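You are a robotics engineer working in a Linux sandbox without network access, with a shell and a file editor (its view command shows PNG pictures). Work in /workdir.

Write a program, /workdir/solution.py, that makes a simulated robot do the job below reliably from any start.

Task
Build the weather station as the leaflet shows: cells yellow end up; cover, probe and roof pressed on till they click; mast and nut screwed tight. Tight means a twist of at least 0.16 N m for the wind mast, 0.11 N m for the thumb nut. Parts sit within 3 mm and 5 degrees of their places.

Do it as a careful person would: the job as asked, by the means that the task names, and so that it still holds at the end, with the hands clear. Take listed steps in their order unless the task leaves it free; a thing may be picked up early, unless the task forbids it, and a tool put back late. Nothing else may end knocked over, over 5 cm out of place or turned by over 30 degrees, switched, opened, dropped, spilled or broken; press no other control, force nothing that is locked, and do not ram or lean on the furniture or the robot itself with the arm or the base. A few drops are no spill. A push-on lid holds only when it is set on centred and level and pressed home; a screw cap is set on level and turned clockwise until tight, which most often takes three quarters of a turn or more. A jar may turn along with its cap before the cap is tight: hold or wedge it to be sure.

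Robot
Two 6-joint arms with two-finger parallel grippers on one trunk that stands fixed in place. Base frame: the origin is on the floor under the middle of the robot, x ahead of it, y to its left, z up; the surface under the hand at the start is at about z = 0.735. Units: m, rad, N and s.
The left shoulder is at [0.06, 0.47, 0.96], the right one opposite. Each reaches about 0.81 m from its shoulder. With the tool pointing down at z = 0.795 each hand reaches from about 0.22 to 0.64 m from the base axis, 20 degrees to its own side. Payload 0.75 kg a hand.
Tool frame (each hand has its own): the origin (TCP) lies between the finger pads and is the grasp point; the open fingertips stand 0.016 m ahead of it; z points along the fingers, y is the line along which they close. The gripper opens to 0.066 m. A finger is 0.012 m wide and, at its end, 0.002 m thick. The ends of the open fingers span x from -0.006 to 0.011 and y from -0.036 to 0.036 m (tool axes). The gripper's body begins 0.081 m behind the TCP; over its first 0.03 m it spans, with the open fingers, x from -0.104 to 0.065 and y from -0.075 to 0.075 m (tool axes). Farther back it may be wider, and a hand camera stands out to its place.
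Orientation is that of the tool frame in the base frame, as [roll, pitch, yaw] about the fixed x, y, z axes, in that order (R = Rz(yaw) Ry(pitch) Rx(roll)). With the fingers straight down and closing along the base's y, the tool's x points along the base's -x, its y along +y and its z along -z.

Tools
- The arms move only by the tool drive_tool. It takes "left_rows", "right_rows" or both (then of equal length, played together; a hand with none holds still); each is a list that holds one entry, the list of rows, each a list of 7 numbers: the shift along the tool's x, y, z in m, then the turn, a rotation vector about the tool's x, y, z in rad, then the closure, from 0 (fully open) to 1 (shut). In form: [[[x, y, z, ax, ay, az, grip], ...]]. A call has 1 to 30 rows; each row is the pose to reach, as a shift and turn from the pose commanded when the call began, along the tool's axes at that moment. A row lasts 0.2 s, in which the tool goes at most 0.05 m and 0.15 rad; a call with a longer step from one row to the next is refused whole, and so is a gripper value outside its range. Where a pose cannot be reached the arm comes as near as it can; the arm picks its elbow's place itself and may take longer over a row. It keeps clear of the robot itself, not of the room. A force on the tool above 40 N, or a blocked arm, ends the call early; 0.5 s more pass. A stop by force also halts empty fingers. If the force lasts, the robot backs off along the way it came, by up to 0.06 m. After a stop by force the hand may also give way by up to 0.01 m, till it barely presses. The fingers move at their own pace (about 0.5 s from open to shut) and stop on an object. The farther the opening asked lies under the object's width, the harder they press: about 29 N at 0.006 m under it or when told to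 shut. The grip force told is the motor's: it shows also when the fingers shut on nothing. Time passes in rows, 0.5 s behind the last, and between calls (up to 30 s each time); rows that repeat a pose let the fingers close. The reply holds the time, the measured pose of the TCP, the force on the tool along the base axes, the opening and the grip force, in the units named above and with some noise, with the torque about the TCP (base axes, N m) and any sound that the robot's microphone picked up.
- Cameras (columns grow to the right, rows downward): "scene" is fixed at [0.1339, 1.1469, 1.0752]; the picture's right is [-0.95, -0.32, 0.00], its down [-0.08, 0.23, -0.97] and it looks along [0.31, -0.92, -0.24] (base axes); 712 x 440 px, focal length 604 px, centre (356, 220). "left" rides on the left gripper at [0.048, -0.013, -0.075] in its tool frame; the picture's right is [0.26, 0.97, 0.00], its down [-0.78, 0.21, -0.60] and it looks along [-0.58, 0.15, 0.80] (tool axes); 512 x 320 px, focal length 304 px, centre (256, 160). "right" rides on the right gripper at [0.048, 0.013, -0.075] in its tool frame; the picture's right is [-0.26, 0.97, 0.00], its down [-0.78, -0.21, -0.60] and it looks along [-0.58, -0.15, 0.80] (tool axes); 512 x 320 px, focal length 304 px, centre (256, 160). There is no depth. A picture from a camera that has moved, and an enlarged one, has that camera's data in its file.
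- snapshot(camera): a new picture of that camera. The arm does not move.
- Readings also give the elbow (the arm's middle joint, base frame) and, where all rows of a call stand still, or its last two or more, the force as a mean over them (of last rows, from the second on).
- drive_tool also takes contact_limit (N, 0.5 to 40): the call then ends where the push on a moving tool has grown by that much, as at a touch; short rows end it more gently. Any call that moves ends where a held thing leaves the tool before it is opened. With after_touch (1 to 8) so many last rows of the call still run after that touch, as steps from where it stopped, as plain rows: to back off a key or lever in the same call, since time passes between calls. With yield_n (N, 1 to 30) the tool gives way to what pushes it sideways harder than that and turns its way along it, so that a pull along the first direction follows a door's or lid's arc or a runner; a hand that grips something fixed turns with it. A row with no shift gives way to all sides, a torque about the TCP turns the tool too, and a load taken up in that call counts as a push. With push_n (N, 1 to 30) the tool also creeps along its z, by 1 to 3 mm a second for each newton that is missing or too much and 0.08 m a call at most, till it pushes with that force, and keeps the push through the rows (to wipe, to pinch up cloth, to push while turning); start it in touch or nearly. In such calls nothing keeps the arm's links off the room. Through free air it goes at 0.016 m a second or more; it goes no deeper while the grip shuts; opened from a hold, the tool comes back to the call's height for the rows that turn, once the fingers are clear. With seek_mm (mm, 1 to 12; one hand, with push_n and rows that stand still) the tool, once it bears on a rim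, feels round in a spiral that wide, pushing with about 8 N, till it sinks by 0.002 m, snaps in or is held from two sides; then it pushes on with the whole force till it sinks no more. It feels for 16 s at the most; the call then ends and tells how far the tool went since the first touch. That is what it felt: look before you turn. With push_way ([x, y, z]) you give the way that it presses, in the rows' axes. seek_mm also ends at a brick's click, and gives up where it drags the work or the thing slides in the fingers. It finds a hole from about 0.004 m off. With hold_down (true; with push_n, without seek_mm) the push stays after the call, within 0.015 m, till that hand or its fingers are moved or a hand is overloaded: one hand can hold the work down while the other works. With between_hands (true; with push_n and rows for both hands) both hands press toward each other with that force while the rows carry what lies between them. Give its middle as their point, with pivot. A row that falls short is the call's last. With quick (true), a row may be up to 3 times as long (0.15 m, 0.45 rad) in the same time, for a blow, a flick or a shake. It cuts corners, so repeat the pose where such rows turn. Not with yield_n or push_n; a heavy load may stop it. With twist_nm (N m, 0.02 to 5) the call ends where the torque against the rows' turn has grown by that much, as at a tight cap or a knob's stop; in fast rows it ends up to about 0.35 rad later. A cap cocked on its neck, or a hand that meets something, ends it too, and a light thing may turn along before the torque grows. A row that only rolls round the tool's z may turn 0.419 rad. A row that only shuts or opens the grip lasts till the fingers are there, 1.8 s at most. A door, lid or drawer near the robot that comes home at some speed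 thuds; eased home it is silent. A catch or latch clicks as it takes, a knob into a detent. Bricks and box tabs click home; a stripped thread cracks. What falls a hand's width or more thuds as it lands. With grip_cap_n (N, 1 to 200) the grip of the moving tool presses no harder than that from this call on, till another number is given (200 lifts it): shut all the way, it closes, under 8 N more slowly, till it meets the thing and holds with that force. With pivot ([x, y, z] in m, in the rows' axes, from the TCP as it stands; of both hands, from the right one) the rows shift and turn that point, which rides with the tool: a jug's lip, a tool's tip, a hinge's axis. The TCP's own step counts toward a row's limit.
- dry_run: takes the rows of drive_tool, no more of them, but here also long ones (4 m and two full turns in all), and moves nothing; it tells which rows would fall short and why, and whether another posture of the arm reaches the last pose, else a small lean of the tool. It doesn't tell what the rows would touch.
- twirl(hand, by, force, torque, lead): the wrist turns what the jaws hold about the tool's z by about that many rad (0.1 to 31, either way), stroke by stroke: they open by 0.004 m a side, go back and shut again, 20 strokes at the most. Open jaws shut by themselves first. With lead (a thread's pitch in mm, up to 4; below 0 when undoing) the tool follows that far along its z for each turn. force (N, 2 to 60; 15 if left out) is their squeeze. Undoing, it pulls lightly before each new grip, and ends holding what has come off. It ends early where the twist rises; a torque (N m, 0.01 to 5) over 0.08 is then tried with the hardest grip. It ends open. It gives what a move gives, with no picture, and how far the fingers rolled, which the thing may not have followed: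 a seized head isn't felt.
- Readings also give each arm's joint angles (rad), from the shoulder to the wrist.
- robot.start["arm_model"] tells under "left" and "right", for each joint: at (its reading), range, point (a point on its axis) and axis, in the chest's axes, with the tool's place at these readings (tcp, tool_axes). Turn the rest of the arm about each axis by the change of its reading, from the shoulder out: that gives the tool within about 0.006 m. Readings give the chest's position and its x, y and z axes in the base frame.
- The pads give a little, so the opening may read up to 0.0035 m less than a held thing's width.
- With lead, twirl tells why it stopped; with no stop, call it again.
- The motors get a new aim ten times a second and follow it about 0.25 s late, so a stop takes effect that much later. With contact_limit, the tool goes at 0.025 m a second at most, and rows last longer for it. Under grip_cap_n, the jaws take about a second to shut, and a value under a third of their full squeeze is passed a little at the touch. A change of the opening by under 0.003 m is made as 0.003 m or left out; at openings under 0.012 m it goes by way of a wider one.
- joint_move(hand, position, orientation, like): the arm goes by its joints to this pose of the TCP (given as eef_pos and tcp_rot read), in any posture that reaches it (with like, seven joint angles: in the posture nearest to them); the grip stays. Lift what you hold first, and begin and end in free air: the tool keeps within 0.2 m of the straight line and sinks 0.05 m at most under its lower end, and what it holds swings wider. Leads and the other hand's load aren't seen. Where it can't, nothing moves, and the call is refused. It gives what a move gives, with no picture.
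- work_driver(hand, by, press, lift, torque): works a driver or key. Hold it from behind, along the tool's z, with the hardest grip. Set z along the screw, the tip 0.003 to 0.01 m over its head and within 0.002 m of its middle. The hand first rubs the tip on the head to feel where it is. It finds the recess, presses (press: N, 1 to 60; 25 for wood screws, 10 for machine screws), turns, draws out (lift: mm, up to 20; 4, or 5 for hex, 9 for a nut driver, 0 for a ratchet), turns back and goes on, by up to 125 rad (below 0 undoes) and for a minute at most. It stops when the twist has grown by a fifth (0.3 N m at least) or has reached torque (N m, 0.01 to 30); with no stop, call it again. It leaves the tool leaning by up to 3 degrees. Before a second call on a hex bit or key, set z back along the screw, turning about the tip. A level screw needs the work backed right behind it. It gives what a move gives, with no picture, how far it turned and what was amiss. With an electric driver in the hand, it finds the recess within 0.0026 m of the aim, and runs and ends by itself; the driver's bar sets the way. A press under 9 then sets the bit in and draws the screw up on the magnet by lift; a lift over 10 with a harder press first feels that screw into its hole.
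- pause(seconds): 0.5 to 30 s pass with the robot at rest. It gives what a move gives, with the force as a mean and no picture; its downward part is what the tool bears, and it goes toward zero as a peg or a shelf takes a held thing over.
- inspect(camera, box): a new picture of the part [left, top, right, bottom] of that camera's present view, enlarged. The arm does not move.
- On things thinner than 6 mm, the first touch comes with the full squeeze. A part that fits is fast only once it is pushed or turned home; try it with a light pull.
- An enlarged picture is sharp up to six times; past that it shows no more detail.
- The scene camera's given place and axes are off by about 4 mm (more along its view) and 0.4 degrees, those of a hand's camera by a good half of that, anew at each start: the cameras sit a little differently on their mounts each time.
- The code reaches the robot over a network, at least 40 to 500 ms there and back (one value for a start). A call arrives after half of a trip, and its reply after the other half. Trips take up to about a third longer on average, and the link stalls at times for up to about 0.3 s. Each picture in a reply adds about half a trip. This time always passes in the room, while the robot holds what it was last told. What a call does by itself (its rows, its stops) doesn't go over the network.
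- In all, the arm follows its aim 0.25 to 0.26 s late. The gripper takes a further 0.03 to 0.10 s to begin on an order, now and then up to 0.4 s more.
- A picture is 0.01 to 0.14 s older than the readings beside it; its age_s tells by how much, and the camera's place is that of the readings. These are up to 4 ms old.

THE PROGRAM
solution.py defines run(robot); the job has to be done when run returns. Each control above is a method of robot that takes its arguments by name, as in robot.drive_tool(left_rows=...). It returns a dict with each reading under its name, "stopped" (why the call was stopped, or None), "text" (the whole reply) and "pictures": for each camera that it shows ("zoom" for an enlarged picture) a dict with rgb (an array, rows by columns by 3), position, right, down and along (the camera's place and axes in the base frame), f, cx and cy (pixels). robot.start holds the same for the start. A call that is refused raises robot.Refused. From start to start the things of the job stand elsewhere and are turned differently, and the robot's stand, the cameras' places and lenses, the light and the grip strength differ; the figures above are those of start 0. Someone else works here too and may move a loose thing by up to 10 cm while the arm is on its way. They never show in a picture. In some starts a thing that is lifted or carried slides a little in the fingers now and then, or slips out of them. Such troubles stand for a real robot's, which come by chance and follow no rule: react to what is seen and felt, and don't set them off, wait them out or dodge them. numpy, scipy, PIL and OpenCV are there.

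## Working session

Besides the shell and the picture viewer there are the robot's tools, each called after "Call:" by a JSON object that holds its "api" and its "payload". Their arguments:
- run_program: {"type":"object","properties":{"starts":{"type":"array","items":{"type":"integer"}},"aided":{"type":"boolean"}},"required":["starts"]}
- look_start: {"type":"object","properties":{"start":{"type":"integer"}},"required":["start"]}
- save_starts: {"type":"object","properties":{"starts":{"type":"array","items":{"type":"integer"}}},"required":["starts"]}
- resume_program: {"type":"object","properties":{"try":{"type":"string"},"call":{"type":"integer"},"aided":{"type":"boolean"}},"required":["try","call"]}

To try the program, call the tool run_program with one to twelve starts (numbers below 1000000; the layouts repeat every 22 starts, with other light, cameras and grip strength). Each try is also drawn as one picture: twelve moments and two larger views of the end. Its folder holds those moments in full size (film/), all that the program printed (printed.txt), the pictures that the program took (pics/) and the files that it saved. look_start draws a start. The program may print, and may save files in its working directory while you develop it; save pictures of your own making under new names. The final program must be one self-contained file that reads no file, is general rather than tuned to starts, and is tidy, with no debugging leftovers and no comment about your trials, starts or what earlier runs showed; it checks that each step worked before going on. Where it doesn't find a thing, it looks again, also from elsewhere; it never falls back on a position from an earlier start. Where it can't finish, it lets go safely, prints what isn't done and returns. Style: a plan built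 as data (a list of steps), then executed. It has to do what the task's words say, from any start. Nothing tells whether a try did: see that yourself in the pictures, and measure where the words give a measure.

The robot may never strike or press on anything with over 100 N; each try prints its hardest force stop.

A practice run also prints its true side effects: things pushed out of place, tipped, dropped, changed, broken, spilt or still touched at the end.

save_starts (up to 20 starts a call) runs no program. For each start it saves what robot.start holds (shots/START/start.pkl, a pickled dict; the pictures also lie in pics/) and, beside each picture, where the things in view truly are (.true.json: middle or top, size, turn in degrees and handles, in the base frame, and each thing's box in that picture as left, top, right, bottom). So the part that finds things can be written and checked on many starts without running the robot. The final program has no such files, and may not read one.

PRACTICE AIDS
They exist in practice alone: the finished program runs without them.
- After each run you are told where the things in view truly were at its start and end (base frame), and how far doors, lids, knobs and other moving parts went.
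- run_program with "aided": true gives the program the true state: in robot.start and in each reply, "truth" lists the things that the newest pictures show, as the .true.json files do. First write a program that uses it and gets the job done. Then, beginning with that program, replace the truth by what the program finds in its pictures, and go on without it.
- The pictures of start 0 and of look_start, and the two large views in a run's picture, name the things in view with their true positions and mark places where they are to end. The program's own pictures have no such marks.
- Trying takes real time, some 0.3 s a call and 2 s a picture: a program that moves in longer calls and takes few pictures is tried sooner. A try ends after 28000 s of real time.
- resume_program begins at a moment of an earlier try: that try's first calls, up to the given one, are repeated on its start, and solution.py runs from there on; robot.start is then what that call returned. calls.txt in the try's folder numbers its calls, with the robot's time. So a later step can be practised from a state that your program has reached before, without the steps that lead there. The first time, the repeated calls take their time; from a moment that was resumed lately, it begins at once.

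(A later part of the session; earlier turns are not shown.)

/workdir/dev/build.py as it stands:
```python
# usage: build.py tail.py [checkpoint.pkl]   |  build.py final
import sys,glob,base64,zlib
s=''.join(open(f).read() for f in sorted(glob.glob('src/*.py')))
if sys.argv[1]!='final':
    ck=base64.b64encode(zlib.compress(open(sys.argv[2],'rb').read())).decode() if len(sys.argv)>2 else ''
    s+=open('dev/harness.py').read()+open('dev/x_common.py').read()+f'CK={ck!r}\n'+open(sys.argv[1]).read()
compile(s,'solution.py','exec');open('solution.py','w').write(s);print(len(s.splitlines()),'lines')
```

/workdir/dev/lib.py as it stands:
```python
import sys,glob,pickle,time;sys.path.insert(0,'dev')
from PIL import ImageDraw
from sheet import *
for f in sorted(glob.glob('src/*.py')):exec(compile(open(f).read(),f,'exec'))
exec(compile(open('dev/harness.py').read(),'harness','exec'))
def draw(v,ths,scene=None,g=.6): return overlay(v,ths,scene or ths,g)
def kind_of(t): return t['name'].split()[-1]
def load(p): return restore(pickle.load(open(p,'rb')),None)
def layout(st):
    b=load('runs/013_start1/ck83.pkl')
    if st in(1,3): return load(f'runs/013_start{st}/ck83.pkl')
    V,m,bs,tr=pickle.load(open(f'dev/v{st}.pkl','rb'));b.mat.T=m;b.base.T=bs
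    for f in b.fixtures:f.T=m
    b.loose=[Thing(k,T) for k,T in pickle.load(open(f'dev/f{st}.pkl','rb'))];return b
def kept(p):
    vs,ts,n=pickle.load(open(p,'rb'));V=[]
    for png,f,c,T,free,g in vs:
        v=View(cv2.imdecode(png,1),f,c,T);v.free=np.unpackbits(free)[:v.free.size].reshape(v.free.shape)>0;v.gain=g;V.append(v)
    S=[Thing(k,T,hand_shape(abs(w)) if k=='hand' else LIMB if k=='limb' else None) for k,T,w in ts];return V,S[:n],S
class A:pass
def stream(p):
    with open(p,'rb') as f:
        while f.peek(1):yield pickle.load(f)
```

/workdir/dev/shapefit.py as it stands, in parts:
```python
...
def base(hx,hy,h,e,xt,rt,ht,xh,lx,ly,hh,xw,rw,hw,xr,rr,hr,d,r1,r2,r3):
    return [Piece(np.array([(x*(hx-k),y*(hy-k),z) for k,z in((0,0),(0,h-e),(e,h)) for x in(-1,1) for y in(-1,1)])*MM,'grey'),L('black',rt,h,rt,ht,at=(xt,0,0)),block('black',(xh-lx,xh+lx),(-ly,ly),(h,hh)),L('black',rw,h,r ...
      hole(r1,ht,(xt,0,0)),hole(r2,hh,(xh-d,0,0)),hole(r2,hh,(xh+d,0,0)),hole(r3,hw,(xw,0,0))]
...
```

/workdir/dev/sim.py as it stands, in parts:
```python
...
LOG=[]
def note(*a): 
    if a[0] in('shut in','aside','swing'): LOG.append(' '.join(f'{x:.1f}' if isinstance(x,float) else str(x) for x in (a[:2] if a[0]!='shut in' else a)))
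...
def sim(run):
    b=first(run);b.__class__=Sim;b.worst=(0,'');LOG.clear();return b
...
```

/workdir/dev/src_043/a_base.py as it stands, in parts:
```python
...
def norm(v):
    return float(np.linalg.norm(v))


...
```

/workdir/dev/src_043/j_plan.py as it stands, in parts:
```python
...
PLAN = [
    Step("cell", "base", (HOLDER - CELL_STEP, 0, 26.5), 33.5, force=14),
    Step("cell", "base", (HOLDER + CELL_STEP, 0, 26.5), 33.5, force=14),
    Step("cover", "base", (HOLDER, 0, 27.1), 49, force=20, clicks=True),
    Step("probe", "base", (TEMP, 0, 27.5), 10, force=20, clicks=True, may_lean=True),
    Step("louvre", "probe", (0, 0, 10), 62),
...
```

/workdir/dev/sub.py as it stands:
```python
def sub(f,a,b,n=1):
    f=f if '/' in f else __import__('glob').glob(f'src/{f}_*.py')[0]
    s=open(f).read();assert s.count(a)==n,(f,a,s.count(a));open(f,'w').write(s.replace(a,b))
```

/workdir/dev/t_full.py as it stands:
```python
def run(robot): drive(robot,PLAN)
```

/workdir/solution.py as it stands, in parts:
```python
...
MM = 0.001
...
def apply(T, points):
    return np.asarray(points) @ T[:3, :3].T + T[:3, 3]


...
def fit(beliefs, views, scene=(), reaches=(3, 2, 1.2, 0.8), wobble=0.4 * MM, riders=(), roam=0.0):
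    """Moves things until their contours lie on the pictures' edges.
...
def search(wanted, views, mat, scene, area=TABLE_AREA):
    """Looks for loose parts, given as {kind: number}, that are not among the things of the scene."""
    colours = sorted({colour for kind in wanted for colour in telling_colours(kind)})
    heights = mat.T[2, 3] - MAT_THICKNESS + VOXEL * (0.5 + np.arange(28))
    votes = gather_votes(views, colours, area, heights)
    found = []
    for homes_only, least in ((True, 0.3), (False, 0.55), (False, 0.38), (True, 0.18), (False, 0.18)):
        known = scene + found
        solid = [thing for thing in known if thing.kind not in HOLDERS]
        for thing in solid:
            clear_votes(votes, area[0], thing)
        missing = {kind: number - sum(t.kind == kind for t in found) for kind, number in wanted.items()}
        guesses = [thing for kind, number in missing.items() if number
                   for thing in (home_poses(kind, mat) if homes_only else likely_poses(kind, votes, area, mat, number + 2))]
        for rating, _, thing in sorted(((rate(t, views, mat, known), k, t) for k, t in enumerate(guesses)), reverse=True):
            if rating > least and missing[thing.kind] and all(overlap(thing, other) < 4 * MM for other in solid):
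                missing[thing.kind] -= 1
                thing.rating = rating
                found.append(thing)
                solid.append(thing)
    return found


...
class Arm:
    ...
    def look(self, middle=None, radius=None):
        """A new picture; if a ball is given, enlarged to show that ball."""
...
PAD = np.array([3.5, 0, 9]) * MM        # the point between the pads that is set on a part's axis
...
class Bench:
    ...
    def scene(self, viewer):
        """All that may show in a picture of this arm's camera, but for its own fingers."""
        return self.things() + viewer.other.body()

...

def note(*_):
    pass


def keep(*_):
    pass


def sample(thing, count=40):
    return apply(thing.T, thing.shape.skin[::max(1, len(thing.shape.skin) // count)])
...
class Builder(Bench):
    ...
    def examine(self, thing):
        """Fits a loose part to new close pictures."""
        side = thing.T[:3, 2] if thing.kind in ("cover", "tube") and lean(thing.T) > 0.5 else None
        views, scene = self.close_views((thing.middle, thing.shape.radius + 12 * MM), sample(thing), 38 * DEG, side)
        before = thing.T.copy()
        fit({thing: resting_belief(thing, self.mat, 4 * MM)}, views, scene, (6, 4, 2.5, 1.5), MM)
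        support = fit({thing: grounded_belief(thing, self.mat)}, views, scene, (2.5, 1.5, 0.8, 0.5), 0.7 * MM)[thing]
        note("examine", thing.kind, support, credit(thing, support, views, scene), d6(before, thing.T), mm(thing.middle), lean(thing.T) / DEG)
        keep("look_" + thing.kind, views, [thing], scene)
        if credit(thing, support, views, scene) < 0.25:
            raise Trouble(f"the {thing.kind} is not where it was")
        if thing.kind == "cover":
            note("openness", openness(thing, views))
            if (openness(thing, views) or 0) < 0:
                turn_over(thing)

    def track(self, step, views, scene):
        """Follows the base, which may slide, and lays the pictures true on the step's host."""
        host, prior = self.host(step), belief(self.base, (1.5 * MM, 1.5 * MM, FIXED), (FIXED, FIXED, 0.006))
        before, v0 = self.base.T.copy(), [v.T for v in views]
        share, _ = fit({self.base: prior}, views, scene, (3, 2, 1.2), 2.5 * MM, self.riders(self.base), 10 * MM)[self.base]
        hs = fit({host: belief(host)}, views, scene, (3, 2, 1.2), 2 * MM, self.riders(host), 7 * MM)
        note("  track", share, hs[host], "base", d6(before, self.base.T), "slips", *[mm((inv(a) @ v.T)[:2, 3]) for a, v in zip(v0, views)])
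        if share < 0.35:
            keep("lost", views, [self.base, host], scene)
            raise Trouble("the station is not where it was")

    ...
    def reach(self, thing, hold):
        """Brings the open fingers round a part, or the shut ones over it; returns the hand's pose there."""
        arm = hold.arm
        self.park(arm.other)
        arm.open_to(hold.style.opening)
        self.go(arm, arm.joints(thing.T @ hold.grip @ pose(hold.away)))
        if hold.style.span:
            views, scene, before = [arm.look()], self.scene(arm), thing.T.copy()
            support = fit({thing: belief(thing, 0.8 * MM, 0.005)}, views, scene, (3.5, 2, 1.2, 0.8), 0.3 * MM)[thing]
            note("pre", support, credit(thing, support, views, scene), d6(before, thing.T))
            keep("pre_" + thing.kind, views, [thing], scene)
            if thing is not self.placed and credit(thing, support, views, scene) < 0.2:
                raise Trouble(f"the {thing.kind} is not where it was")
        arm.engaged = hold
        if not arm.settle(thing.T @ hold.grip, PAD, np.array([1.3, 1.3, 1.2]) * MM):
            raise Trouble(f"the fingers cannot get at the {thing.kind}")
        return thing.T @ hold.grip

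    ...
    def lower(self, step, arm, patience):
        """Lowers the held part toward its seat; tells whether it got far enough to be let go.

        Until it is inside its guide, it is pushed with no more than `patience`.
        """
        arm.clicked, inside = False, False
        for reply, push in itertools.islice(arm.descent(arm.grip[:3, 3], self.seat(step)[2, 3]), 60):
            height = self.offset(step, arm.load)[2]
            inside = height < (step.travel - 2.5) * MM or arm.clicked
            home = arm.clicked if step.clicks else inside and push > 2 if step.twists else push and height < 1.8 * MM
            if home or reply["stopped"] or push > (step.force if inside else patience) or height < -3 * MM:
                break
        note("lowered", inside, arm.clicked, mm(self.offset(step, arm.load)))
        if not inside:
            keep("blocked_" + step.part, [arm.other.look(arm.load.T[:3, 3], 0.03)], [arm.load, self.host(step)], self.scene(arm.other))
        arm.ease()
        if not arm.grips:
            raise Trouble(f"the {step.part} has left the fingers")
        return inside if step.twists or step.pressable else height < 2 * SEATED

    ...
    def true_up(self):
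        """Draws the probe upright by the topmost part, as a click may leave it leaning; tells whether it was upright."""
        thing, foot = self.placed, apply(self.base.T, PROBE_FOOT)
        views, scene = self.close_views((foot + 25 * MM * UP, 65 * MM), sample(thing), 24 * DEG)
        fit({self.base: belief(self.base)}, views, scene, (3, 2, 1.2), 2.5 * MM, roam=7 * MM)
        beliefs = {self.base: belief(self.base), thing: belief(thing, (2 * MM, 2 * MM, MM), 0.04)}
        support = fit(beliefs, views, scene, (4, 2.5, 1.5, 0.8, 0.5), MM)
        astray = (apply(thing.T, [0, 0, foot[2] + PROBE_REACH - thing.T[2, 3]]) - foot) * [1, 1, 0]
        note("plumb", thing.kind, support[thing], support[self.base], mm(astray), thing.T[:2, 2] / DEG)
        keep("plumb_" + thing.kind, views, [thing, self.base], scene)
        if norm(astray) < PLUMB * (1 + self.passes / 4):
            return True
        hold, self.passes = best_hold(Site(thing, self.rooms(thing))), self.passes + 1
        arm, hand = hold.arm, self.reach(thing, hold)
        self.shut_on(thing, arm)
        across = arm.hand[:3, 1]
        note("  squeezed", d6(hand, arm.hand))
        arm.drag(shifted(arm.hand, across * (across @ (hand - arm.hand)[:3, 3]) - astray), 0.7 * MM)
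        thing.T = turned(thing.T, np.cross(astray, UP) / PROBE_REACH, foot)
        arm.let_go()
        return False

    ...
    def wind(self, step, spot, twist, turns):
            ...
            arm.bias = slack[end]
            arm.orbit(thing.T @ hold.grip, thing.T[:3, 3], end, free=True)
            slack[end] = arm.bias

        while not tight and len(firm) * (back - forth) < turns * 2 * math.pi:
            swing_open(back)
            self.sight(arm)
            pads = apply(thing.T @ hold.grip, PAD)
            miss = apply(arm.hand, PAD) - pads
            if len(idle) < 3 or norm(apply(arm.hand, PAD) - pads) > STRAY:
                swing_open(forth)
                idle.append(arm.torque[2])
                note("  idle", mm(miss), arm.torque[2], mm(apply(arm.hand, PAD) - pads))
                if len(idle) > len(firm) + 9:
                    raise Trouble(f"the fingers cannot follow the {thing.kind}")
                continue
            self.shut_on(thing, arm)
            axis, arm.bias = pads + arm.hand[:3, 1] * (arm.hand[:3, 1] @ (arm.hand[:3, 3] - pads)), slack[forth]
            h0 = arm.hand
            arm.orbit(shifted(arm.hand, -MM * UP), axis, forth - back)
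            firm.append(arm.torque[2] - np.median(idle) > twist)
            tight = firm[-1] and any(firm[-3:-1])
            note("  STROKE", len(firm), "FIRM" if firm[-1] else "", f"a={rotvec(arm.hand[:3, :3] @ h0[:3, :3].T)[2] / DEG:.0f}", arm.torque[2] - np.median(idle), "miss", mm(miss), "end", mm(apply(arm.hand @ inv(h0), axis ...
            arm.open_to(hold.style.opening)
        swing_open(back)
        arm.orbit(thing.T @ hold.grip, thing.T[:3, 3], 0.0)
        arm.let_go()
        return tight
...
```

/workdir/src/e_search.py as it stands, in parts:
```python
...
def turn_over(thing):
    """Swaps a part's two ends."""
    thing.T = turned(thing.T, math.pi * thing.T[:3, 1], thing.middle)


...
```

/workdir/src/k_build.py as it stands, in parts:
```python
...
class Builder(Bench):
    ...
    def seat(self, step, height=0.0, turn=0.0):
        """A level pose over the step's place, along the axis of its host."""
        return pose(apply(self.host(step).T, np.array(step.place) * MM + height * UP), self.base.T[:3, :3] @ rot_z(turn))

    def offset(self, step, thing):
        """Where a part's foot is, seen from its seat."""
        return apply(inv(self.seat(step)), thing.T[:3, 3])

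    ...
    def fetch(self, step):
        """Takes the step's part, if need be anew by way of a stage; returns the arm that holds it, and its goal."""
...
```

```bash
cd /workdir && export OMP_NUM_THREADS=1 OPENBLAS_NUM_THREADS=1 && cat > dev/e27.py <<'E'
exec(open('dev/sim.py').read())
for run in('043_start62','043_start59','043_start58'):
    b=sim(run)
    for i,step in enumerate(PLAN[:10]):
        t=min([t for t in b.loose if t.kind==step.part],key=lambda t:norm(b.offset(step,t)));t.T=b.seat(step);b.loose.remove(t);b.built.append(t)
    turn_over(t);b.placed=t
    try:b.fetch(step);print('ok',b.worst,LOG)
    except Trouble as e:print(e)
E
python3 dev/e27.py; python3 dev/build.py final; python3 dev/lint.py; cat dev/e17.py | head -30
```

```text
ok (np.float64(1.4430422453855891), 'tube') ['>tube[ 0.4  -0.44]L90']
ok (np.float64(1.5495083763052468), 'tube') ['>tube[ 0.36 -0.17]L90']
ok (np.float64(1.4762197816182112), 'tube') ['>tube[ 0.34 -0.19]L90']
2521 lines
undefined mm in swoop
undefined mm in descent
undefined d6 in drag
undefined mm in drag
undefined d6 in examine
undefined mm in examine
undefined d6 in track
undefined mm in track
undefined d6 in measure_load
undefined mm in find_placed
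undefined d6 in reach
undefined mm in shut_on
undefined mm in pick
undefined d6 in pick
undefined d6 in set_down
undefined d6 in swing_base
undefined mm in lower
undefined mm in put_on
undefined mm in true_up
undefined d6 in true_up
undefined mm in sight
undefined mm in wind
unused ['_', 'run']
unused methods []
unknown attrs []
from lib import *
import lib
lib.note=lambda *a:None
def chk(f,show=False):
    V,(thing,host),scene=kept(f);kind=thing.kind
    step=min((s for s in PLAN if s.part==kind),key=lambda s:norm(apply(inv(host.T),thing.T[:3,3])-np.array(s.place)*MM))
    b=Builder.__new__(Builder);b.base=host;b.built=[]
    o0=b.offset(step,thing);t0=lean(inv(host.T)@thing.T)
    expected=np.clip(o0[2],0,step.travel*MM)
    guesses = [pose((0, 0, height)) for height in np.r_[expected, np.arange(0, step.travel + 6, 6) * MM]]
    guesses += [pose(rotation=rot_z(turn * DEG)) for turn in SPINS.get(thing.kind, ())]
    guesses += [pose((0, 0, (step.travel - 2) * MM), rot(tip)) for tip in circle(PERCHED, 0, 8)]
    home, spread = b.squared(step, thing, 0.0), ((1.5 * MM, 1.5 * MM, 3 * MM), (0.05, 0.05, 0.2))
    worth = best_fit(thing, home @ guesses, spread, V, scene)
    fit({host: belief(host), thing: belief(thing, *spread)}, V, scene, (2.5, 1.5, 0.8, 0.5), 1.5 * MM,[t for t in scene if t.kind in HOSTS and t not in(thing,host) and (host.kind=='base' and norm(apply(inv(host.T),t.middle)[1])<.01 and t.middle[2]>.77 or HOSTS[t.kind]==host.kind and norm(apply(inv(host.T),t.middle)[:2])<.015)])
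    o,t=b.offset(step,thing),lean(inv(home)@thing.T)
    if show or t>3*DEG or norm(o[:2])>2*MM or abs(o[2]-o0[2])>1.5*MM or worth<.45: print(f,round(worth,2),mm(o),round(t/DEG,1),'was',mm(o0),round(t0/DEG,1),flush=True)
    if show: Image.fromarray(np.hstack([cv2.resize(draw(v,[thing,host],scene),(560,350)) for v in V])).save('pics/a.png')
chk('runs/040_start16/o0179_done_funnel.pkl',True)
fs=sorted(glob.glob('runs/039_start*/o*_done_*.pkl'));print(len(fs))
for f in fs: chk(f)
```

```bash
cd /workdir && export OMP_NUM_THREADS=1 OPENBLAS_NUM_THREADS=1 && python3 - <<'E'
exec(open('dev/sub.py').read())
sub('k','''        before = thing.T.copy()
        fit({thing: resting''','''        before = thing.T.copy()  # dev
        fit({thing: resting''')
sub('k','''        before, v0 = self.base.T.copy(), [v.T for v in views]
''','''        before, v0 = self.base.T.copy(), [v.T for v in views]  # dev
''')
sub('k','        hs = fit({host','        fit({host')
sub('k','share, hs[host], "base"','share, "base"')
sub('k','''            views, scene, before = [arm.look()], self.scene(arm), thing.T.copy()
''','''            views, scene = [arm.look()], self.scene(arm)
            before = thing.T.copy()  # dev
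''')
sub('k','''        if not inside:
            keep("blocked_"''','''        if not inside:  # dev
            keep("blocked_"''')
sub('k','''        support = fit(beliefs, views, scene, (4, 2.5, 1.5, 0.8, 0.5), MM)
''','''        fit(beliefs, views, scene, (4, 2.5, 1.5, 0.8, 0.5), MM)
''')
sub('k','note("plumb", thing.kind, support[thing], support[self.base], ','note("plumb", thing.kind, ')
sub('k','''            miss = apply(arm.hand, PAD) - pads
''','''            miss = apply(arm.hand, PAD) - pads  # dev
''')
sub('k','''            h0 = arm.hand
''','''            h0 = arm.hand  # dev
''')
sub('e','''                thing.rating = rating
''','''                thing.rating = rating  # dev
''')
sub('k','''def note(*_):
    pass


def keep(*_):
    pass


''','')
sub('dev/build.py','''compile(s,''','''else: s=''.join(l for l in s.splitlines(True) if not l.strip().startswith(('note(','keep(')) and not l.rstrip().endswith('# dev'))
compile(s,''')
E
python3 dev/build.py final; python3 dev/lint.py; python3 -m pyflakes solution.py 2>&1 | head; cat dev/lint.py | head -40; python3 dev/build.py dev/t_full.py; cp -r src dev/src_044
```

```text
2468 lines
unused ['_', 'run']
unused methods []
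unknown attrs []
python3.13: No module named pyflakes
import symtable,builtins,sys,ast,re
s=open('solution.py').read();t=symtable.symtable(s,'s','exec');top={x.get_name() for x in t.get_symbols() if x.is_assigned() or x.is_imported() or x.is_namespace()}
used=set()
def walk(t):
    for x in t.get_symbols():
        if x.is_referenced() and (x.is_global() or t.get_type()=='module'):
            used.add(x.get_name())
            if x.get_name() not in top and not hasattr(builtins,x.get_name()): print('undefined',x.get_name(),'in',t.get_name())
    for c in t.get_children(): walk(c)
walk(t);print('unused',sorted(top-used))
tree=ast.parse(s);attrs={n.attr for n in ast.walk(tree) if isinstance(n,ast.Attribute)}
defs={f.name for c in ast.walk(tree) if isinstance(c,ast.ClassDef) for f in c.body if isinstance(f,ast.FunctionDef)}
stored={n.attr for n in ast.walk(tree) if isinstance(n,ast.Attribute) and isinstance(n.ctx,ast.Store)}|{n.target.id for n in ast.walk(tree) if isinstance(n,ast.AnnAssign)}
print('unused methods',sorted(d for d in defs-attrs if not d.startswith('__')))
print('unknown attrs',sorted({n.attr for n in ast.walk(tree) if isinstance(n,ast.Attribute) and isinstance(n.value,ast.Name) and n.value.id in('self','arm','hold','step','thing','site','builder','watcher')}-defs-stored))
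2620 lines
```

Call:
{"api": "run_program", "payload": {"starts": [66,67,68,69,72,73,75,78,81,82,83,84]}}

```text
start 66: the program ran to its end; ended at 3459 s after 1310 calls; force stops 0; side effects: none; picture: runs/044_start66/film.png
truly, at the start (base frame, m): penlight cell middle [0.611, 0.104, 0.769], turned 56.0 degrees; penlight cell middle [0.583, 0.55, 0.769], turned -136.0 degrees; shield louvre middle [0.386, 0.139, 0.75], turned 74.0 degrees; shield louvre middle [0.378, 0.513, 0.748], turned 134.0 degrees; shield louvre middle [0.437, 0.35, 0.75], turned -40.0 degrees; shield louvre middle [0.49, 0.538, 0.75], turned -93.0 degrees; rain tube middle [0.448, 0.035, 0.779], turned -173.0 degrees; rain funnel middle [0.408, -0.314, 0.751], turned 87.0 degrees; cup rotor middle [0.675, -0.259, 0.759], turned 128.0 degrees; spacer ring middle [0.54, -0.285, 0.745], turned -169.0 degrees; wind vane middle [0.645, -0.026, 0.764], turned -90.0 degrees; cell cover middle [0.548, 0.616, 0.754], turned -40.0 degrees; temperature probe middle [0.63, 0.365, 0.786], turned -90.0 degrees; shield roof middle [0.557, 0.361, 0.753], turned 121.0 degrees; wind mast middle [0.54, -0.075, 0.834], turned -90.0 degrees; thumb nut middle [0.396, -0.06, 0.752], turned 40.0 degrees
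truly, at the end (base frame, m): shield louvre middle [0.54, 0.261, 0.801], turned 137.0 degrees; shield louvre middle [0.54, 0.261, 0.827], turned -132.0 degrees; shield louvre middle [0.54, 0.261, 0.788], turned -7.0 degrees; shield louvre middle [0.54, 0.261, 0.814], turned 38.0 degrees; rain tube middle [0.535, 0.041, 0.805], turned -136.0 degrees; rain funnel middle [0.535, 0.041, 0.845], turned -172.0 degrees; cup rotor middle [0.527, 0.125, 0.885], turned 139.0 degrees; spacer ring middle [0.537, 0.116, 0.904], turned -5.0 degrees; wind vane middle [0.535, 0.122, 0.928], turned 109.0 degrees; cell cover middle [0.538, 0.186, 0.798], turned 89.0 degrees; shield roof middle [0.54, 0.261, 0.844], turned 114.0 degrees; wind mast middle [0.537, 0.116, 0.856], turned -33.0 degrees; thumb nut middle [0.537, 0.116, 0.941], turned 96.0 degrees
louvre: the louvre is not where it was
ALL DONE

start 67: the program ran to its end; ended at 3169 s after 1260 calls; force stops 0; side effects: none; picture: runs/044_start67/film.png
truly, at the start (base frame, m): penlight cell middle [0.395, 0.259, 0.769], turned 74.0 degrees; penlight cell middle [0.569, 0.558, 0.76], turned 159.0 degrees; shield louvre middle [0.416, 0.045, 0.75], turned 174.0 degrees; shield louvre middle [0.345, 0.44, 0.741], turned -166.0 degrees; shield louvre middle [0.645, 0.201, 0.75], turned -153.0 degrees; shield louvre middle [0.521, 0.35, 0.75], turned 7.0 degrees; rain tube middle [0.412, 0.208, 0.779], turned -162.0 degrees; rain funnel middle [0.404, -0.12, 0.76], turned -62.0 degrees; cup rotor middle [0.62, -0.267, 0.759], turned 93.0 degrees; spacer ring middle [0.571, -0.082, 0.748], turned 6.0 degrees; wind vane middle [0.567, -0.175, 0.764], turned -178.0 degrees; cell cover middle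 [0.65, 0.488, 0.758], turned 38.0 degrees; temperature probe middle [0.63, 0.315, 0.786], turned -90.0 degrees; shield roof middle [0.509, 0.484, 0.753], turned 59.0 degrees; wind mast middle [0.54, -0.125, 0.834], turned -90.0 degrees; thumb nut middle [0.404, -0.361, 0.743], turned -176.0 degrees
truly, at the end (base frame, m): shield louvre middle [0.542, 0.21, 0.814], turned 146.0 degrees; shield louvre middle [0.542, 0.21, 0.827], turned -88.0 degrees; shield louvre middle [0.542, 0.21, 0.788], turned 168.0 degrees; shield louvre middle [0.542, 0.21, 0.801], turned 73.0 degrees; rain tube middle [0.541, -0.01, 0.805], turned 103.0 degrees; rain funnel middle [0.541, -0.01, 0.845], turned 20.0 degrees; cup rotor middle [0.548, 0.076, 0.885], turned 56.0 degrees; spacer ring middle [0.541, 0.065, 0.904], turned -13.0 degrees; wind vane middle [0.535, 0.065, 0.928], turned 175.0 degrees; cell cover middle [0.541, 0.135, 0.798], turned 90.0 degrees; shield roof middle [0.541, 0.21, 0.845], turned -103.0 degrees; wind mast middle [0.541, 0.065, 0.856], turned -134.0 degrees; thumb nut middle [0.541, 0.065, 0.941], turned 138.0 degrees
ring: the ring is not where it was
ALL DONE

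start 68: the program ran to its end; ended at 3072 s after 1261 calls; force stops 0; side effects: none; picture: runs/044_start68/film.png
truly, at the start (base frame, m): penlight cell middle [0.688, 0.356, 0.769], turned -11.0 degrees; penlight cell middle [0.526, 0.564, 0.76], turned 20.0 degrees; shield louvre middle [0.436, 0.295, 0.75], turned -105.0 degrees; shield louvre middle [0.393, 0.416, 0.75], turned -166.0 degrees; shield louvre middle [0.435, 0.192, 0.75], turned -101.0 degrees; shield louvre middle [0.395, 0.113, 0.75], turned -8.0 degrees; rain tube middle [0.413, 0.005, 0.779], turned -129.0 degrees; rain funnel middle [0.474, -0.16, 0.76], turned -101.0 degrees; cup rotor middle [0.649, -0.34, 0.752], turned 10.0 degrees; spacer ring middle [0.49, -0.365, 0.739], turned 108.0 degrees; wind vane middle [0.615, -0.229, 0.764], turned -10.0 degrees; cell cover middle [0.582, 0.314, 0.758], turned 98.0 degrees; temperature probe middle [0.63, 0.315, 0.786], turned -90.0 degrees; shield roof middle [0.665, 0.54, 0.751], turned -112.0 degrees; wind mast middle [0.54, -0.125, 0.834], turned -90.0 degrees; thumb nut middle [0.51, -0.29, 0.752], turned 70.0 degrees
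truly, at the end (base frame, m): shield louvre middle [0.538, 0.209, 0.801], turned 68.0 degrees; shield louvre middle [0.538, 0.209, 0.827], turned 84.0 degrees; shield louvre middle [0.538, 0.209, 0.788], turned 26.0 degrees; shield louvre middle [0.538, 0.209, 0.814], turned 81.0 degrees; rain tube middle [0.539, -0.011, 0.805], turned -68.0 degrees; rain funnel middle [0.539, -0.011, 0.845], turned -20.0 degrees; cup rotor middle [0.541, 0.078, 0.885], turned 81.0 degrees; spacer ring middle [0.538, 0.064, 0.904], turned 78.0 degrees; wind vane middle [0.541, 0.07, 0.928], turned 65.0 degrees; cell cover middle [0.538, 0.134, 0.798], turned 90.0 degrees; shield roof middle [0.537, 0.209, 0.844], turned -172.0 degrees; wind mast middle [0.539, 0.064, 0.856], turned -111.0 degrees; thumb nut middle [0.539, 0.064, 0.941], turned 44.0 degrees
ALL DONE

start 69: the program ran to its end; ended at 3197 s after 1316 calls; force stops 0; side effects: none; picture: runs/044_start69/film.png
truly, at the start (base frame, m): penlight cell middle [0.518, 0.328, 0.769], turned -157.0 degrees; penlight cell middle [0.474, 0.366, 0.769], turned -62.0 degrees; shield louvre middle [0.447, 0.087, 0.75], turned -163.0 degrees; shield louvre middle [0.418, 0.461, 0.75], turned 91.0 degrees; shield louvre middle [0.601, 0.455, 0.75], turned 52.0 degrees; shield louvre middle [0.446, 0.201, 0.75], turned 16.0 degrees; rain tube middle [0.479, -0.199, 0.779], turned 137.0 degrees; rain funnel middle [0.494, -0.323, 0.76], turned -20.0 degrees; cup rotor middle [0.691, -0.322, 0.759], turned 17.0 degrees; spacer ring middle [0.588, -0.214, 0.748], turned 78.0 degrees; wind vane middle [0.645, -0.126, 0.764], turned -90.0 degrees; cell cover middle [0.692, 0.418, 0.758], turned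 -114.0 degrees; temperature probe middle [0.63, 0.265, 0.786], turned -90.0 degrees; shield roof middle [0.492, 0.474, 0.753], turned -70.0 degrees; wind mast middle [0.54, -0.175, 0.834], turned -90.0 degrees; thumb nut middle [0.509, -0.417, 0.743], turned -78.0 degrees
truly, at the end (base frame, m): shield louvre middle [0.54, 0.161, 0.801], turned -141.0 degrees; shield louvre middle [0.54, 0.16, 0.827], turned -164.0 degrees; shield louvre middle [0.54, 0.161, 0.814], turned 87.0 degrees; shield louvre middle [0.54, 0.161, 0.788], turned -124.0 degrees; rain tube middle [0.535, -0.059, 0.805], turned -130.0 degrees; rain funnel middle [0.535, -0.059, 0.845], turned -102.0 degrees; cup rotor middle [0.549, 0.019, 0.885], turned 13.0 degrees; spacer ring middle [0.536, 0.016, 0.904], turned 161.0 degrees; wind vane middle [0.533, 0.011, 0.928], turned -116.0 degrees; cell cover middle [0.538, 0.086, 0.798], turned 89.0 degrees; shield roof middle [0.539, 0.161, 0.844], turned 116.0 degrees; wind mast middle [0.536, 0.016, 0.856], turned -120.0 degrees; thumb nut middle [0.536, 0.016, 0.941], turned -107.0 degrees
ALL DONE

start 72: the program ran to its end; ended at 3178 s after 1272 calls; force stops 0; side effects: none; picture: runs/044_start72/film.png
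truly, at the start (base frame, m): penlight cell middle [0.581, 0.279, 0.769], turned -155.0 degrees; penlight cell middle [0.527, 0.367, 0.769], turned -132.0 degrees; shield louvre middle [0.516, 0.283, 0.75], turned -96.0 degrees; shield louvre middle [0.373, 0.446, 0.747], turned -100.0 degrees; shield louvre middle [0.692, 0.327, 0.75], turned 176.0 degrees; shield louvre middle [0.591, 0.517, 0.741], turned 165.0 degrees; rain tube middle [0.549, -0.415, 0.77], turned -21.0 degrees; rain funnel middle [0.408, -0.413, 0.751], turned 66.0 degrees; cup rotor middle [0.683, -0.351, 0.759], turned -88.0 degrees; spacer ring middle [0.632, -0.196, 0.748], turned 88.0 degrees; wind vane middle [0.426, 0.038, 0.764], turned -117.0 degrees; cell cover middle [0.671, 0.443, 0.758], turned 173.0 degrees; temperature probe middle [0.63, 0.265, 0.786], turned -90.0 degrees; shield roof middle [0.392, 0.25, 0.753], turned 37.0 degrees; wind mast middle [0.54, -0.175, 0.834], turned -90.0 degrees; thumb nut middle [0.479, -0.292, 0.752], turned -27.0 degrees
truly, at the end (base frame, m): shield louvre middle [0.54, 0.158, 0.788], turned -93.0 degrees; shield louvre middle [0.54, 0.158, 0.814], turned -18.0 degrees; shield louvre middle [0.54, 0.158, 0.801], turned 111.0 degrees; shield louvre middle [0.54, 0.158, 0.827], turned 68.0 degrees; rain tube middle [0.525, -0.062, 0.805], turned -68.0 degrees; rain funnel middle [0.526, -0.062, 0.845], turned -38.0 degrees; cup rotor middle [0.529, 0.0, 0.885], turned -101.0 degrees; spacer ring middle [0.531, 0.013, 0.904], turned 52.0 degrees; wind vane middle [0.525, 0.012, 0.928], turned -168.0 degrees; cell cover middle [0.535, 0.083, 0.798], turned 86.0 degrees; shield roof middle [0.54, 0.158, 0.844], turned -98.0 degrees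; wind mast middle [0.531, 0.013, 0.856], turned -1.0 degrees; thumb nut middle [0.531, 0.013, 0.941], turned -67.0 degrees
ALL DONE

start 73: the program ran to its end; ended at 2858 s after 1202 calls; force stops 0; side effects: none; picture: runs/044_start73/film.png
truly, at the start (base frame, m): penlight cell middle [0.451, 0.255, 0.769], turned 147.0 degrees; penlight cell middle [0.574, 0.383, 0.769], turned 103.0 degrees; shield louvre middle [0.432, 0.312, 0.75], turned 6.0 degrees; shield louvre middle [0.378, 0.412, 0.748], turned 115.0 degrees; shield louvre middle [0.438, 0.075, 0.75], turned -63.0 degrees; shield louvre middle [0.556, 0.294, 0.75], turned -152.0 degrees; rain tube middle [0.394, -0.178, 0.779], turned -122.0 degrees; rain funnel middle [0.494, -0.408, 0.751], turned 12.0 degrees; cup rotor middle [0.692, -0.405, 0.752], turned -114.0 degrees; spacer ring middle [0.444, -0.247, 0.748], turned 144.0 degrees; wind vane middle [0.645, -0.126, 0.764], turned -90.0 degrees; cell cover middle [0.574, 0.488, 0.757], turned -176.0 degrees; temperature probe middle [0.63, 0.265, 0.786], turned -90.0 degrees; shield roof middle [0.659, 0.458, 0.753], turned 135.0 degrees; wind mast middle [0.54, -0.175, 0.834], turned -90.0 degrees; thumb nut middle [0.57, -0.224, 0.752], turned 141.0 degrees
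truly, at the end (base frame, m): shield louvre middle [0.54, 0.159, 0.814], turned 163.0 degrees; shield louvre middle [0.54, 0.159, 0.827], turned -155.0 degrees; shield louvre middle [0.54, 0.16, 0.788], turned -29.0 degrees; shield louvre middle [0.54, 0.16, 0.801], turned -126.0 degrees; rain tube middle [0.538, -0.06, 0.805], turned -12.0 degrees; rain funnel middle [0.538, -0.059, 0.845], turned 152.0 degrees; cup rotor middle [0.548, 0.005, 0.885], turned -46.0 degrees; spacer ring middle [0.538, 0.015, 0.904], turned 58.0 degrees; wind vane middle [0.536, 0.009, 0.928], turned -112.0 degrees; cell cover middle [0.539, 0.085, 0.798], turned 88.0 degrees; shield roof middle [0.54, 0.16, 0.844], turned 107.0 degrees; wind mast middle [0.538, 0.015, 0.856], turned 4.0 degrees; thumb nut middle [0.538, 0.015, 0.941], turned 123.0 degrees
ALL DONE

start 75: the program ran to its end; ended at 4062 s after 1743 calls; force stops 0; side effects: none; picture: runs/044_start75/film.png
truly, at the start (base frame, m): penlight cell middle [0.594, 0.364, 0.769], turned -168.0 degrees; penlight cell middle [0.567, 0.556, 0.76], turned 43.0 degrees; shield louvre middle [0.401, 0.282, 0.75], turned 49.0 degrees; shield louvre middle [0.321, 0.447, 0.741], turned 107.0 degrees; shield louvre middle [0.626, 0.068, 0.75], turned -4.0 degrees; shield louvre middle [0.518, 0.402, 0.75], turned 46.0 degrees; rain tube middle [0.602, -0.362, 0.77], turned -51.0 degrees; rain funnel middle [0.632, -0.13, 0.76], turned 115.0 degrees; cup rotor middle [0.678, -0.239, 0.759], turned 80.0 degrees; spacer ring middle [0.459, -0.347, 0.739], turned 21.0 degrees; wind vane middle [0.417, 0.067, 0.764], turned 124.0 degrees; cell cover middle [0.678, 0.52, 0.758], turned -120.0 degrees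; temperature probe middle [0.63, 0.315, 0.786], turned -90.0 degrees; shield roof middle [0.463, 0.522, 0.753], turned -156.0 degrees; wind mast middle [0.54, -0.125, 0.834], turned -90.0 degrees; thumb nut middle [0.469, -0.21, 0.752], turned -122.0 degrees
truly, at the end (base frame, m): shield louvre middle [0.534, 0.206, 0.788], turned -118.0 degrees; shield louvre middle [0.534, 0.205, 0.827], turned -173.0 degrees; shield louvre middle [0.534, 0.205, 0.814], turned -36.0 degrees; shield louvre middle [0.534, 0.205, 0.801], turned 132.0 degrees; rain tube middle [0.543, -0.014, 0.805], turned 12.0 degrees; rain funnel middle [0.543, -0.014, 0.845], turned 55.0 degrees; cup rotor middle [0.548, 0.071, 0.885], turned 51.0 degrees; spacer ring middle [0.539, 0.061, 0.904], turned -31.0 degrees; wind vane middle [0.541, 0.066, 0.928], turned 72.0 degrees; cell cover middle [0.536, 0.13, 0.798], turned 93.0 degrees; shield roof middle [0.533, 0.205, 0.844], turned 62.0 degrees; wind mast middle [0.539, 0.061, 0.856], turned -135.0 degrees; thumb nut middle [0.539, 0.061, 0.941], turned -61.0 degrees
louvre: the louvre is not where it was
louvre: the louvre is not where it was
louvre: the louvre is not where it was
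louvre: the louvre is not where it was
ALL DONE

start 78: the program ran to its end; ended at 3759 s after 1378 calls; force stops 0; side effects: none; picture: runs/044_start78/film.png
truly, at the start (base frame, m): penlight cell middle [0.506, 0.321, 0.769], turned -69.0 degrees; penlight cell middle [0.635, 0.478, 0.769], turned -152.0 degrees; shield louvre middle [0.408, 0.141, 0.75], turned -139.0 degrees; shield louvre middle [0.409, 0.41, 0.75], turned 91.0 degrees; shield louvre middle [0.385, 0.029, 0.749], turned 107.0 degrees; shield louvre middle [0.563, 0.346, 0.75], turned 100.0 degrees; rain tube middle [0.396, -0.13, 0.779], turned 155.0 degrees; rain funnel middle [0.58, -0.231, 0.76], turned -85.0 degrees; cup rotor middle [0.625, -0.36, 0.759], turned -104.0 degrees; spacer ring middle [0.523, -0.275, 0.748], turned 39.0 degrees; wind vane middle [0.645, -0.126, 0.764], turned -90.0 degrees; cell cover middle [0.639, 0.204, 0.758], turned 49.0 degrees; temperature probe middle [0.63, 0.265, 0.786], turned -90.0 degrees; shield roof middle [0.472, 0.519, 0.744], turned 8.0 degrees; wind mast middle [0.54, -0.175, 0.834], turned -90.0 degrees; thumb nut middle [0.453, -0.041, 0.752], turned -130.0 degrees
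truly, at the end (base frame, m): shield louvre middle [0.539, 0.161, 0.788], turned 116.0 degrees; shield louvre middle [0.539, 0.161, 0.827], turned -12.0 degrees; shield louvre middle [0.539, 0.161, 0.814], turned -121.0 degrees; shield louvre middle [0.539, 0.161, 0.801], turned 8.0 degrees; rain tube middle [0.537, -0.058, 0.805], turned -119.0 degrees; rain funnel middle [0.537, -0.058, 0.845], turned -113.0 degrees; cup rotor middle [0.528, 0.006, 0.885], turned -131.0 degrees; spacer ring middle [0.537, 0.017, 0.904], turned 15.0 degrees; wind vane middle [0.535, 0.011, 0.928], turned -111.0 degrees; cell cover middle [0.538, 0.086, 0.798], turned 90.0 degrees; shield roof middle [0.539, 0.161, 0.844], turned 110.0 degrees; wind mast middle [0.537, 0.016, 0.856], turned -7.0 degrees; thumb nut middle [0.537, 0.016, 0.941], turned -72.0 degrees
louvre: the louvre is not where it was
ALL DONE

start 81: the program ran to its end; ended at 3250 s after 1414 calls; force stops 0; side effects: none; picture: runs/044_start81/film.png
truly, at the start (base frame, m): penlight cell middle [0.522, 0.187, 0.769], turned 76.0 degrees; penlight cell middle [0.6, 0.498, 0.76], turned 84.0 degrees; shield louvre middle [0.605, 0.403, 0.75], turned 90.0 degrees; shield louvre middle [0.474, 0.33, 0.75], turned 106.0 degrees; shield louvre middle [0.467, 0.111, 0.75], turned -36.0 degrees; shield louvre middle [0.745, 0.476, 0.749], turned 135.0 degrees; rain tube middle [0.62, -0.263, 0.779], turned 65.0 degrees; rain funnel middle [0.475, -0.234, 0.76], turned -71.0 degrees; cup rotor middle [0.726, -0.348, 0.759], turned -85.0 degrees; spacer ring middle [0.476, -0.333, 0.748], turned 152.0 degrees; wind vane middle [0.453, -0.062, 0.764], turned -12.0 degrees; cell cover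 middle [0.562, 0.282, 0.758], turned 151.0 degrees; temperature probe middle [0.68, 0.265, 0.786], turned -90.0 degrees; shield roof middle [0.535, 0.477, 0.753], turned -168.0 degrees; wind mast middle [0.59, -0.175, 0.834], turned -90.0 degrees; thumb nut middle [0.597, -0.419, 0.743], turned 135.0 degrees
truly, at the end (base frame, m): shield louvre middle [0.592, 0.161, 0.814], turned 16.0 degrees; shield louvre middle [0.592, 0.161, 0.801], turned -167.0 degrees; shield louvre middle [0.592, 0.161, 0.788], turned -111.0 degrees; shield louvre middle [0.592, 0.161, 0.827], turned 38.0 degrees; rain tube middle [0.589, -0.058, 0.805], turned 35.0 degrees; rain funnel middle [0.589, -0.058, 0.845], turned 9.0 degrees; cup rotor middle [0.6, 0.008, 0.885], turned -38.0 degrees; spacer ring middle [0.589, 0.016, 0.904], turned 97.0 degrees; wind vane middle [0.595, 0.013, 0.928], turned -30.0 degrees; cell cover middle [0.591, 0.086, 0.798], turned 89.0 degrees; shield roof middle [0.592, 0.161, 0.844], turned 36.0 degrees; wind mast middle [0.59, 0.016, 0.856], turned -130.0 degrees; thumb nut middle [0.59, 0.016, 0.941], turned 144.0 degrees
ring: the ring does not show in the fingers as it should
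ALL DONE

start 82: the program ran to its end; ended at 3355 s after 1398 calls; force stops 0; side effects: none; picture: runs/044_start82/film.png
truly, at the start (base frame, m): penlight cell middle [0.529, 0.261, 0.769], turned 137.0 degrees; penlight cell middle [0.538, 0.357, 0.769], turned 121.0 degrees; shield louvre middle [0.626, 0.334, 0.75], turned -175.0 degrees; shield louvre middle [0.478, 0.336, 0.75], turned -81.0 degrees; shield louvre middle [0.498, -0.007, 0.75], turned 18.0 degrees; shield louvre middle [0.629, 0.235, 0.75], turned -175.0 degrees; rain tube middle [0.461, 0.096, 0.779], turned 95.0 degrees; rain funnel middle [0.456, -0.115, 0.76], turned -62.0 degrees; cup rotor middle [0.746, -0.42, 0.759], turned -56.0 degrees; spacer ring middle [0.507, -0.334, 0.748], turned 69.0 degrees; wind vane middle [0.695, -0.176, 0.764], turned -90.0 degrees; cell cover middle [0.738, 0.454, 0.754], turned 72.0 degrees; temperature probe middle [0.68, 0.215, 0.786], turned -90.0 degrees; shield roof middle [0.627, 0.455, 0.749], turned 12.0 degrees; wind mast middle [0.59, -0.225, 0.834], turned -90.0 degrees; thumb nut middle [0.465, -0.407, 0.752], turned 136.0 degrees
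truly, at the end (base frame, m): shield louvre middle [0.593, 0.111, 0.814], turned -151.0 degrees; shield louvre middle [0.592, 0.111, 0.827], turned 17.0 degrees; shield louvre middle [0.591, 0.111, 0.788], turned 11.0 degrees; shield louvre middle [0.592, 0.111, 0.801], turned -154.0 degrees; rain tube middle [0.591, -0.109, 0.805], turned 48.0 degrees; rain funnel middle [0.591, -0.108, 0.845], turned -136.0 degrees; cup rotor middle [0.603, -0.041, 0.885], turned -35.0 degrees; spacer ring middle [0.592, -0.034, 0.904], turned 17.0 degrees; wind vane middle [0.59, -0.04, 0.928], turned -111.0 degrees; cell cover middle [0.592, 0.036, 0.798], turned 91.0 degrees; temperature probe middle [0.592, 0.111, 0.808], turned -83.0 degrees; shield roof middle [0.592, 0.111, 0.844], turned -70.0 degrees; wind mast middle [0.592, -0.034, 0.856], turned -146.0 degrees; thumb nut middle [0.592, -0.034, 0.941], turned 68.0 degrees
louvre: the louvre is not where it was
ALL DONE

start 83: the program ran to its end; ended at 3625 s after 1302 calls; force stops 0; side effects: none; picture: runs/044_start83/film.png
truly, at the start (base frame, m): penlight cell middle [0.475, 0.082, 0.769], turned -12.0 degrees; penlight cell middle [0.418, 0.329, 0.769], turned -119.0 degrees; shield louvre middle [0.511, 0.482, 0.75], turned -66.0 degrees; shield louvre middle [0.403, 0.405, 0.75], turned 124.0 degrees; shield louvre middle [0.559, 0.387, 0.75], turned 104.0 degrees; shield louvre middle [0.392, 0.165, 0.75], turned -113.0 degrees; rain tube middle [0.396, -0.085, 0.779], turned -164.0 degrees; rain funnel middle [0.553, -0.407, 0.751], turned 82.0 degrees; cup rotor middle [0.678, -0.367, 0.759], turned -49.0 degrees; spacer ring middle [0.602, -0.215, 0.748], turned -94.0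 degrees; wind vane middle [0.645, -0.126, 0.764], turned -90.0 degrees; cell cover middle [0.439, 0.236, 0.758], turned -153.0 degrees; temperature probe middle [0.63, 0.265, 0.786], turned -90.0 degrees; shield roof middle [0.638, 0.568, 0.744], turned -178.0 degrees; wind mast middle [0.54, -0.175, 0.834], turned -90.0 degrees; thumb nut middle [0.459, -0.298, 0.752], turned -121.0 degrees
truly, at the end (base frame, m): shield louvre middle [0.541, 0.161, 0.827], turned 135.0 degrees; shield louvre middle [0.541, 0.162, 0.814], turned -25.0 degrees; shield louvre middle [0.541, 0.161, 0.801], turned -4.0 degrees; shield louvre middle [0.541, 0.161, 0.788], turned -63.0 degrees; rain tube middle [0.537, -0.058, 0.805], turned 124.0 degrees; rain funnel middle [0.536, -0.058, 0.845], turned 43.0 degrees; cup rotor middle [0.547, 0.007, 0.885], turned -45.0 degrees; spacer ring middle [0.538, 0.017, 0.904], turned -112.0 degrees; wind vane middle [0.536, 0.011, 0.928], turned -101.0 degrees; cell cover middle [0.539, 0.087, 0.798], turned 89.0 degrees; shield roof middle [0.541, 0.162, 0.844], turned 123.0 degrees; wind mast middle [0.538, 0.017, 0.856], turned -10.0 degrees; thumb nut middle [0.538, 0.017, 0.941], turned -179.0 degrees
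nut: the nut is not where it was
ALL DONE

start 84: the program ran to its end; ended at 3168 s after 1186 calls; force stops 0; side effects: none; picture: runs/044_start84/film.png
truly, at the start (base frame, m): penlight cell middle [0.392, 0.2, 0.769], turned -52.0 degrees; penlight cell middle [0.657, 0.507, 0.742], turned -180.0 degrees; shield louvre middle [0.493, 0.354, 0.75], turned 2.0 degrees; shield louvre middle [0.284, 0.359, 0.741], turned 32.0 degrees; shield louvre middle [0.435, 0.116, 0.75], turned 173.0 degrees; shield louvre middle [0.579, 0.348, 0.75], turned -101.0 degrees; rain tube middle [0.354, -0.019, 0.752], turned 85.0 degrees; rain funnel middle [0.445, -0.25, 0.76], turned -90.0 degrees; cup rotor middle [0.67, -0.326, 0.759], turned -122.0 degrees; spacer ring middle [0.59, -0.21, 0.748], turned 18.0 degrees; wind vane middle [0.645, -0.126, 0.764], turned -90.0 degrees; cell cover middle [0.555, 0.274, 0.758], turned -88.0 degrees; temperature probe middle [0.63, 0.265, 0.786], turned -90.0 degrees; shield roof middle [0.487, 0.484, 0.753], turned 30.0 degrees; wind mast middle [0.54, -0.175, 0.834], turned -90.0 degrees; thumb nut middle [0.517, -0.415, 0.743], turned 9.0 degrees
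truly, at the end (base frame, m): shield louvre middle [0.54, 0.161, 0.814], turned -163.0 degrees; shield louvre middle [0.539, 0.161, 0.827], turned 101.0 degrees; shield louvre middle [0.54, 0.161, 0.788], turned 65.0 degrees; shield louvre middle [0.54, 0.161, 0.801], turned -145.0 degrees; rain tube middle [0.537, -0.059, 0.805], turned -179.0 degrees; rain funnel middle [0.537, -0.059, 0.845], turned 176.0 degrees; cup rotor middle [0.528, 0.007, 0.885], turned -137.0 degrees; spacer ring middle [0.538, 0.016, 0.904], turned 11.0 degrees; wind vane middle [0.536, 0.01, 0.928], turned -104.0 degrees; cell cover middle [0.539, 0.086, 0.798], turned 89.0 degrees; shield roof middle [0.54, 0.161, 0.844], turned -131.0 degrees; wind mast middle [0.538, 0.016, 0.856], turned -135.0 degrees; thumb nut middle [0.538, 0.016, 0.941], turned -31.0 degrees
ALL DONE
```

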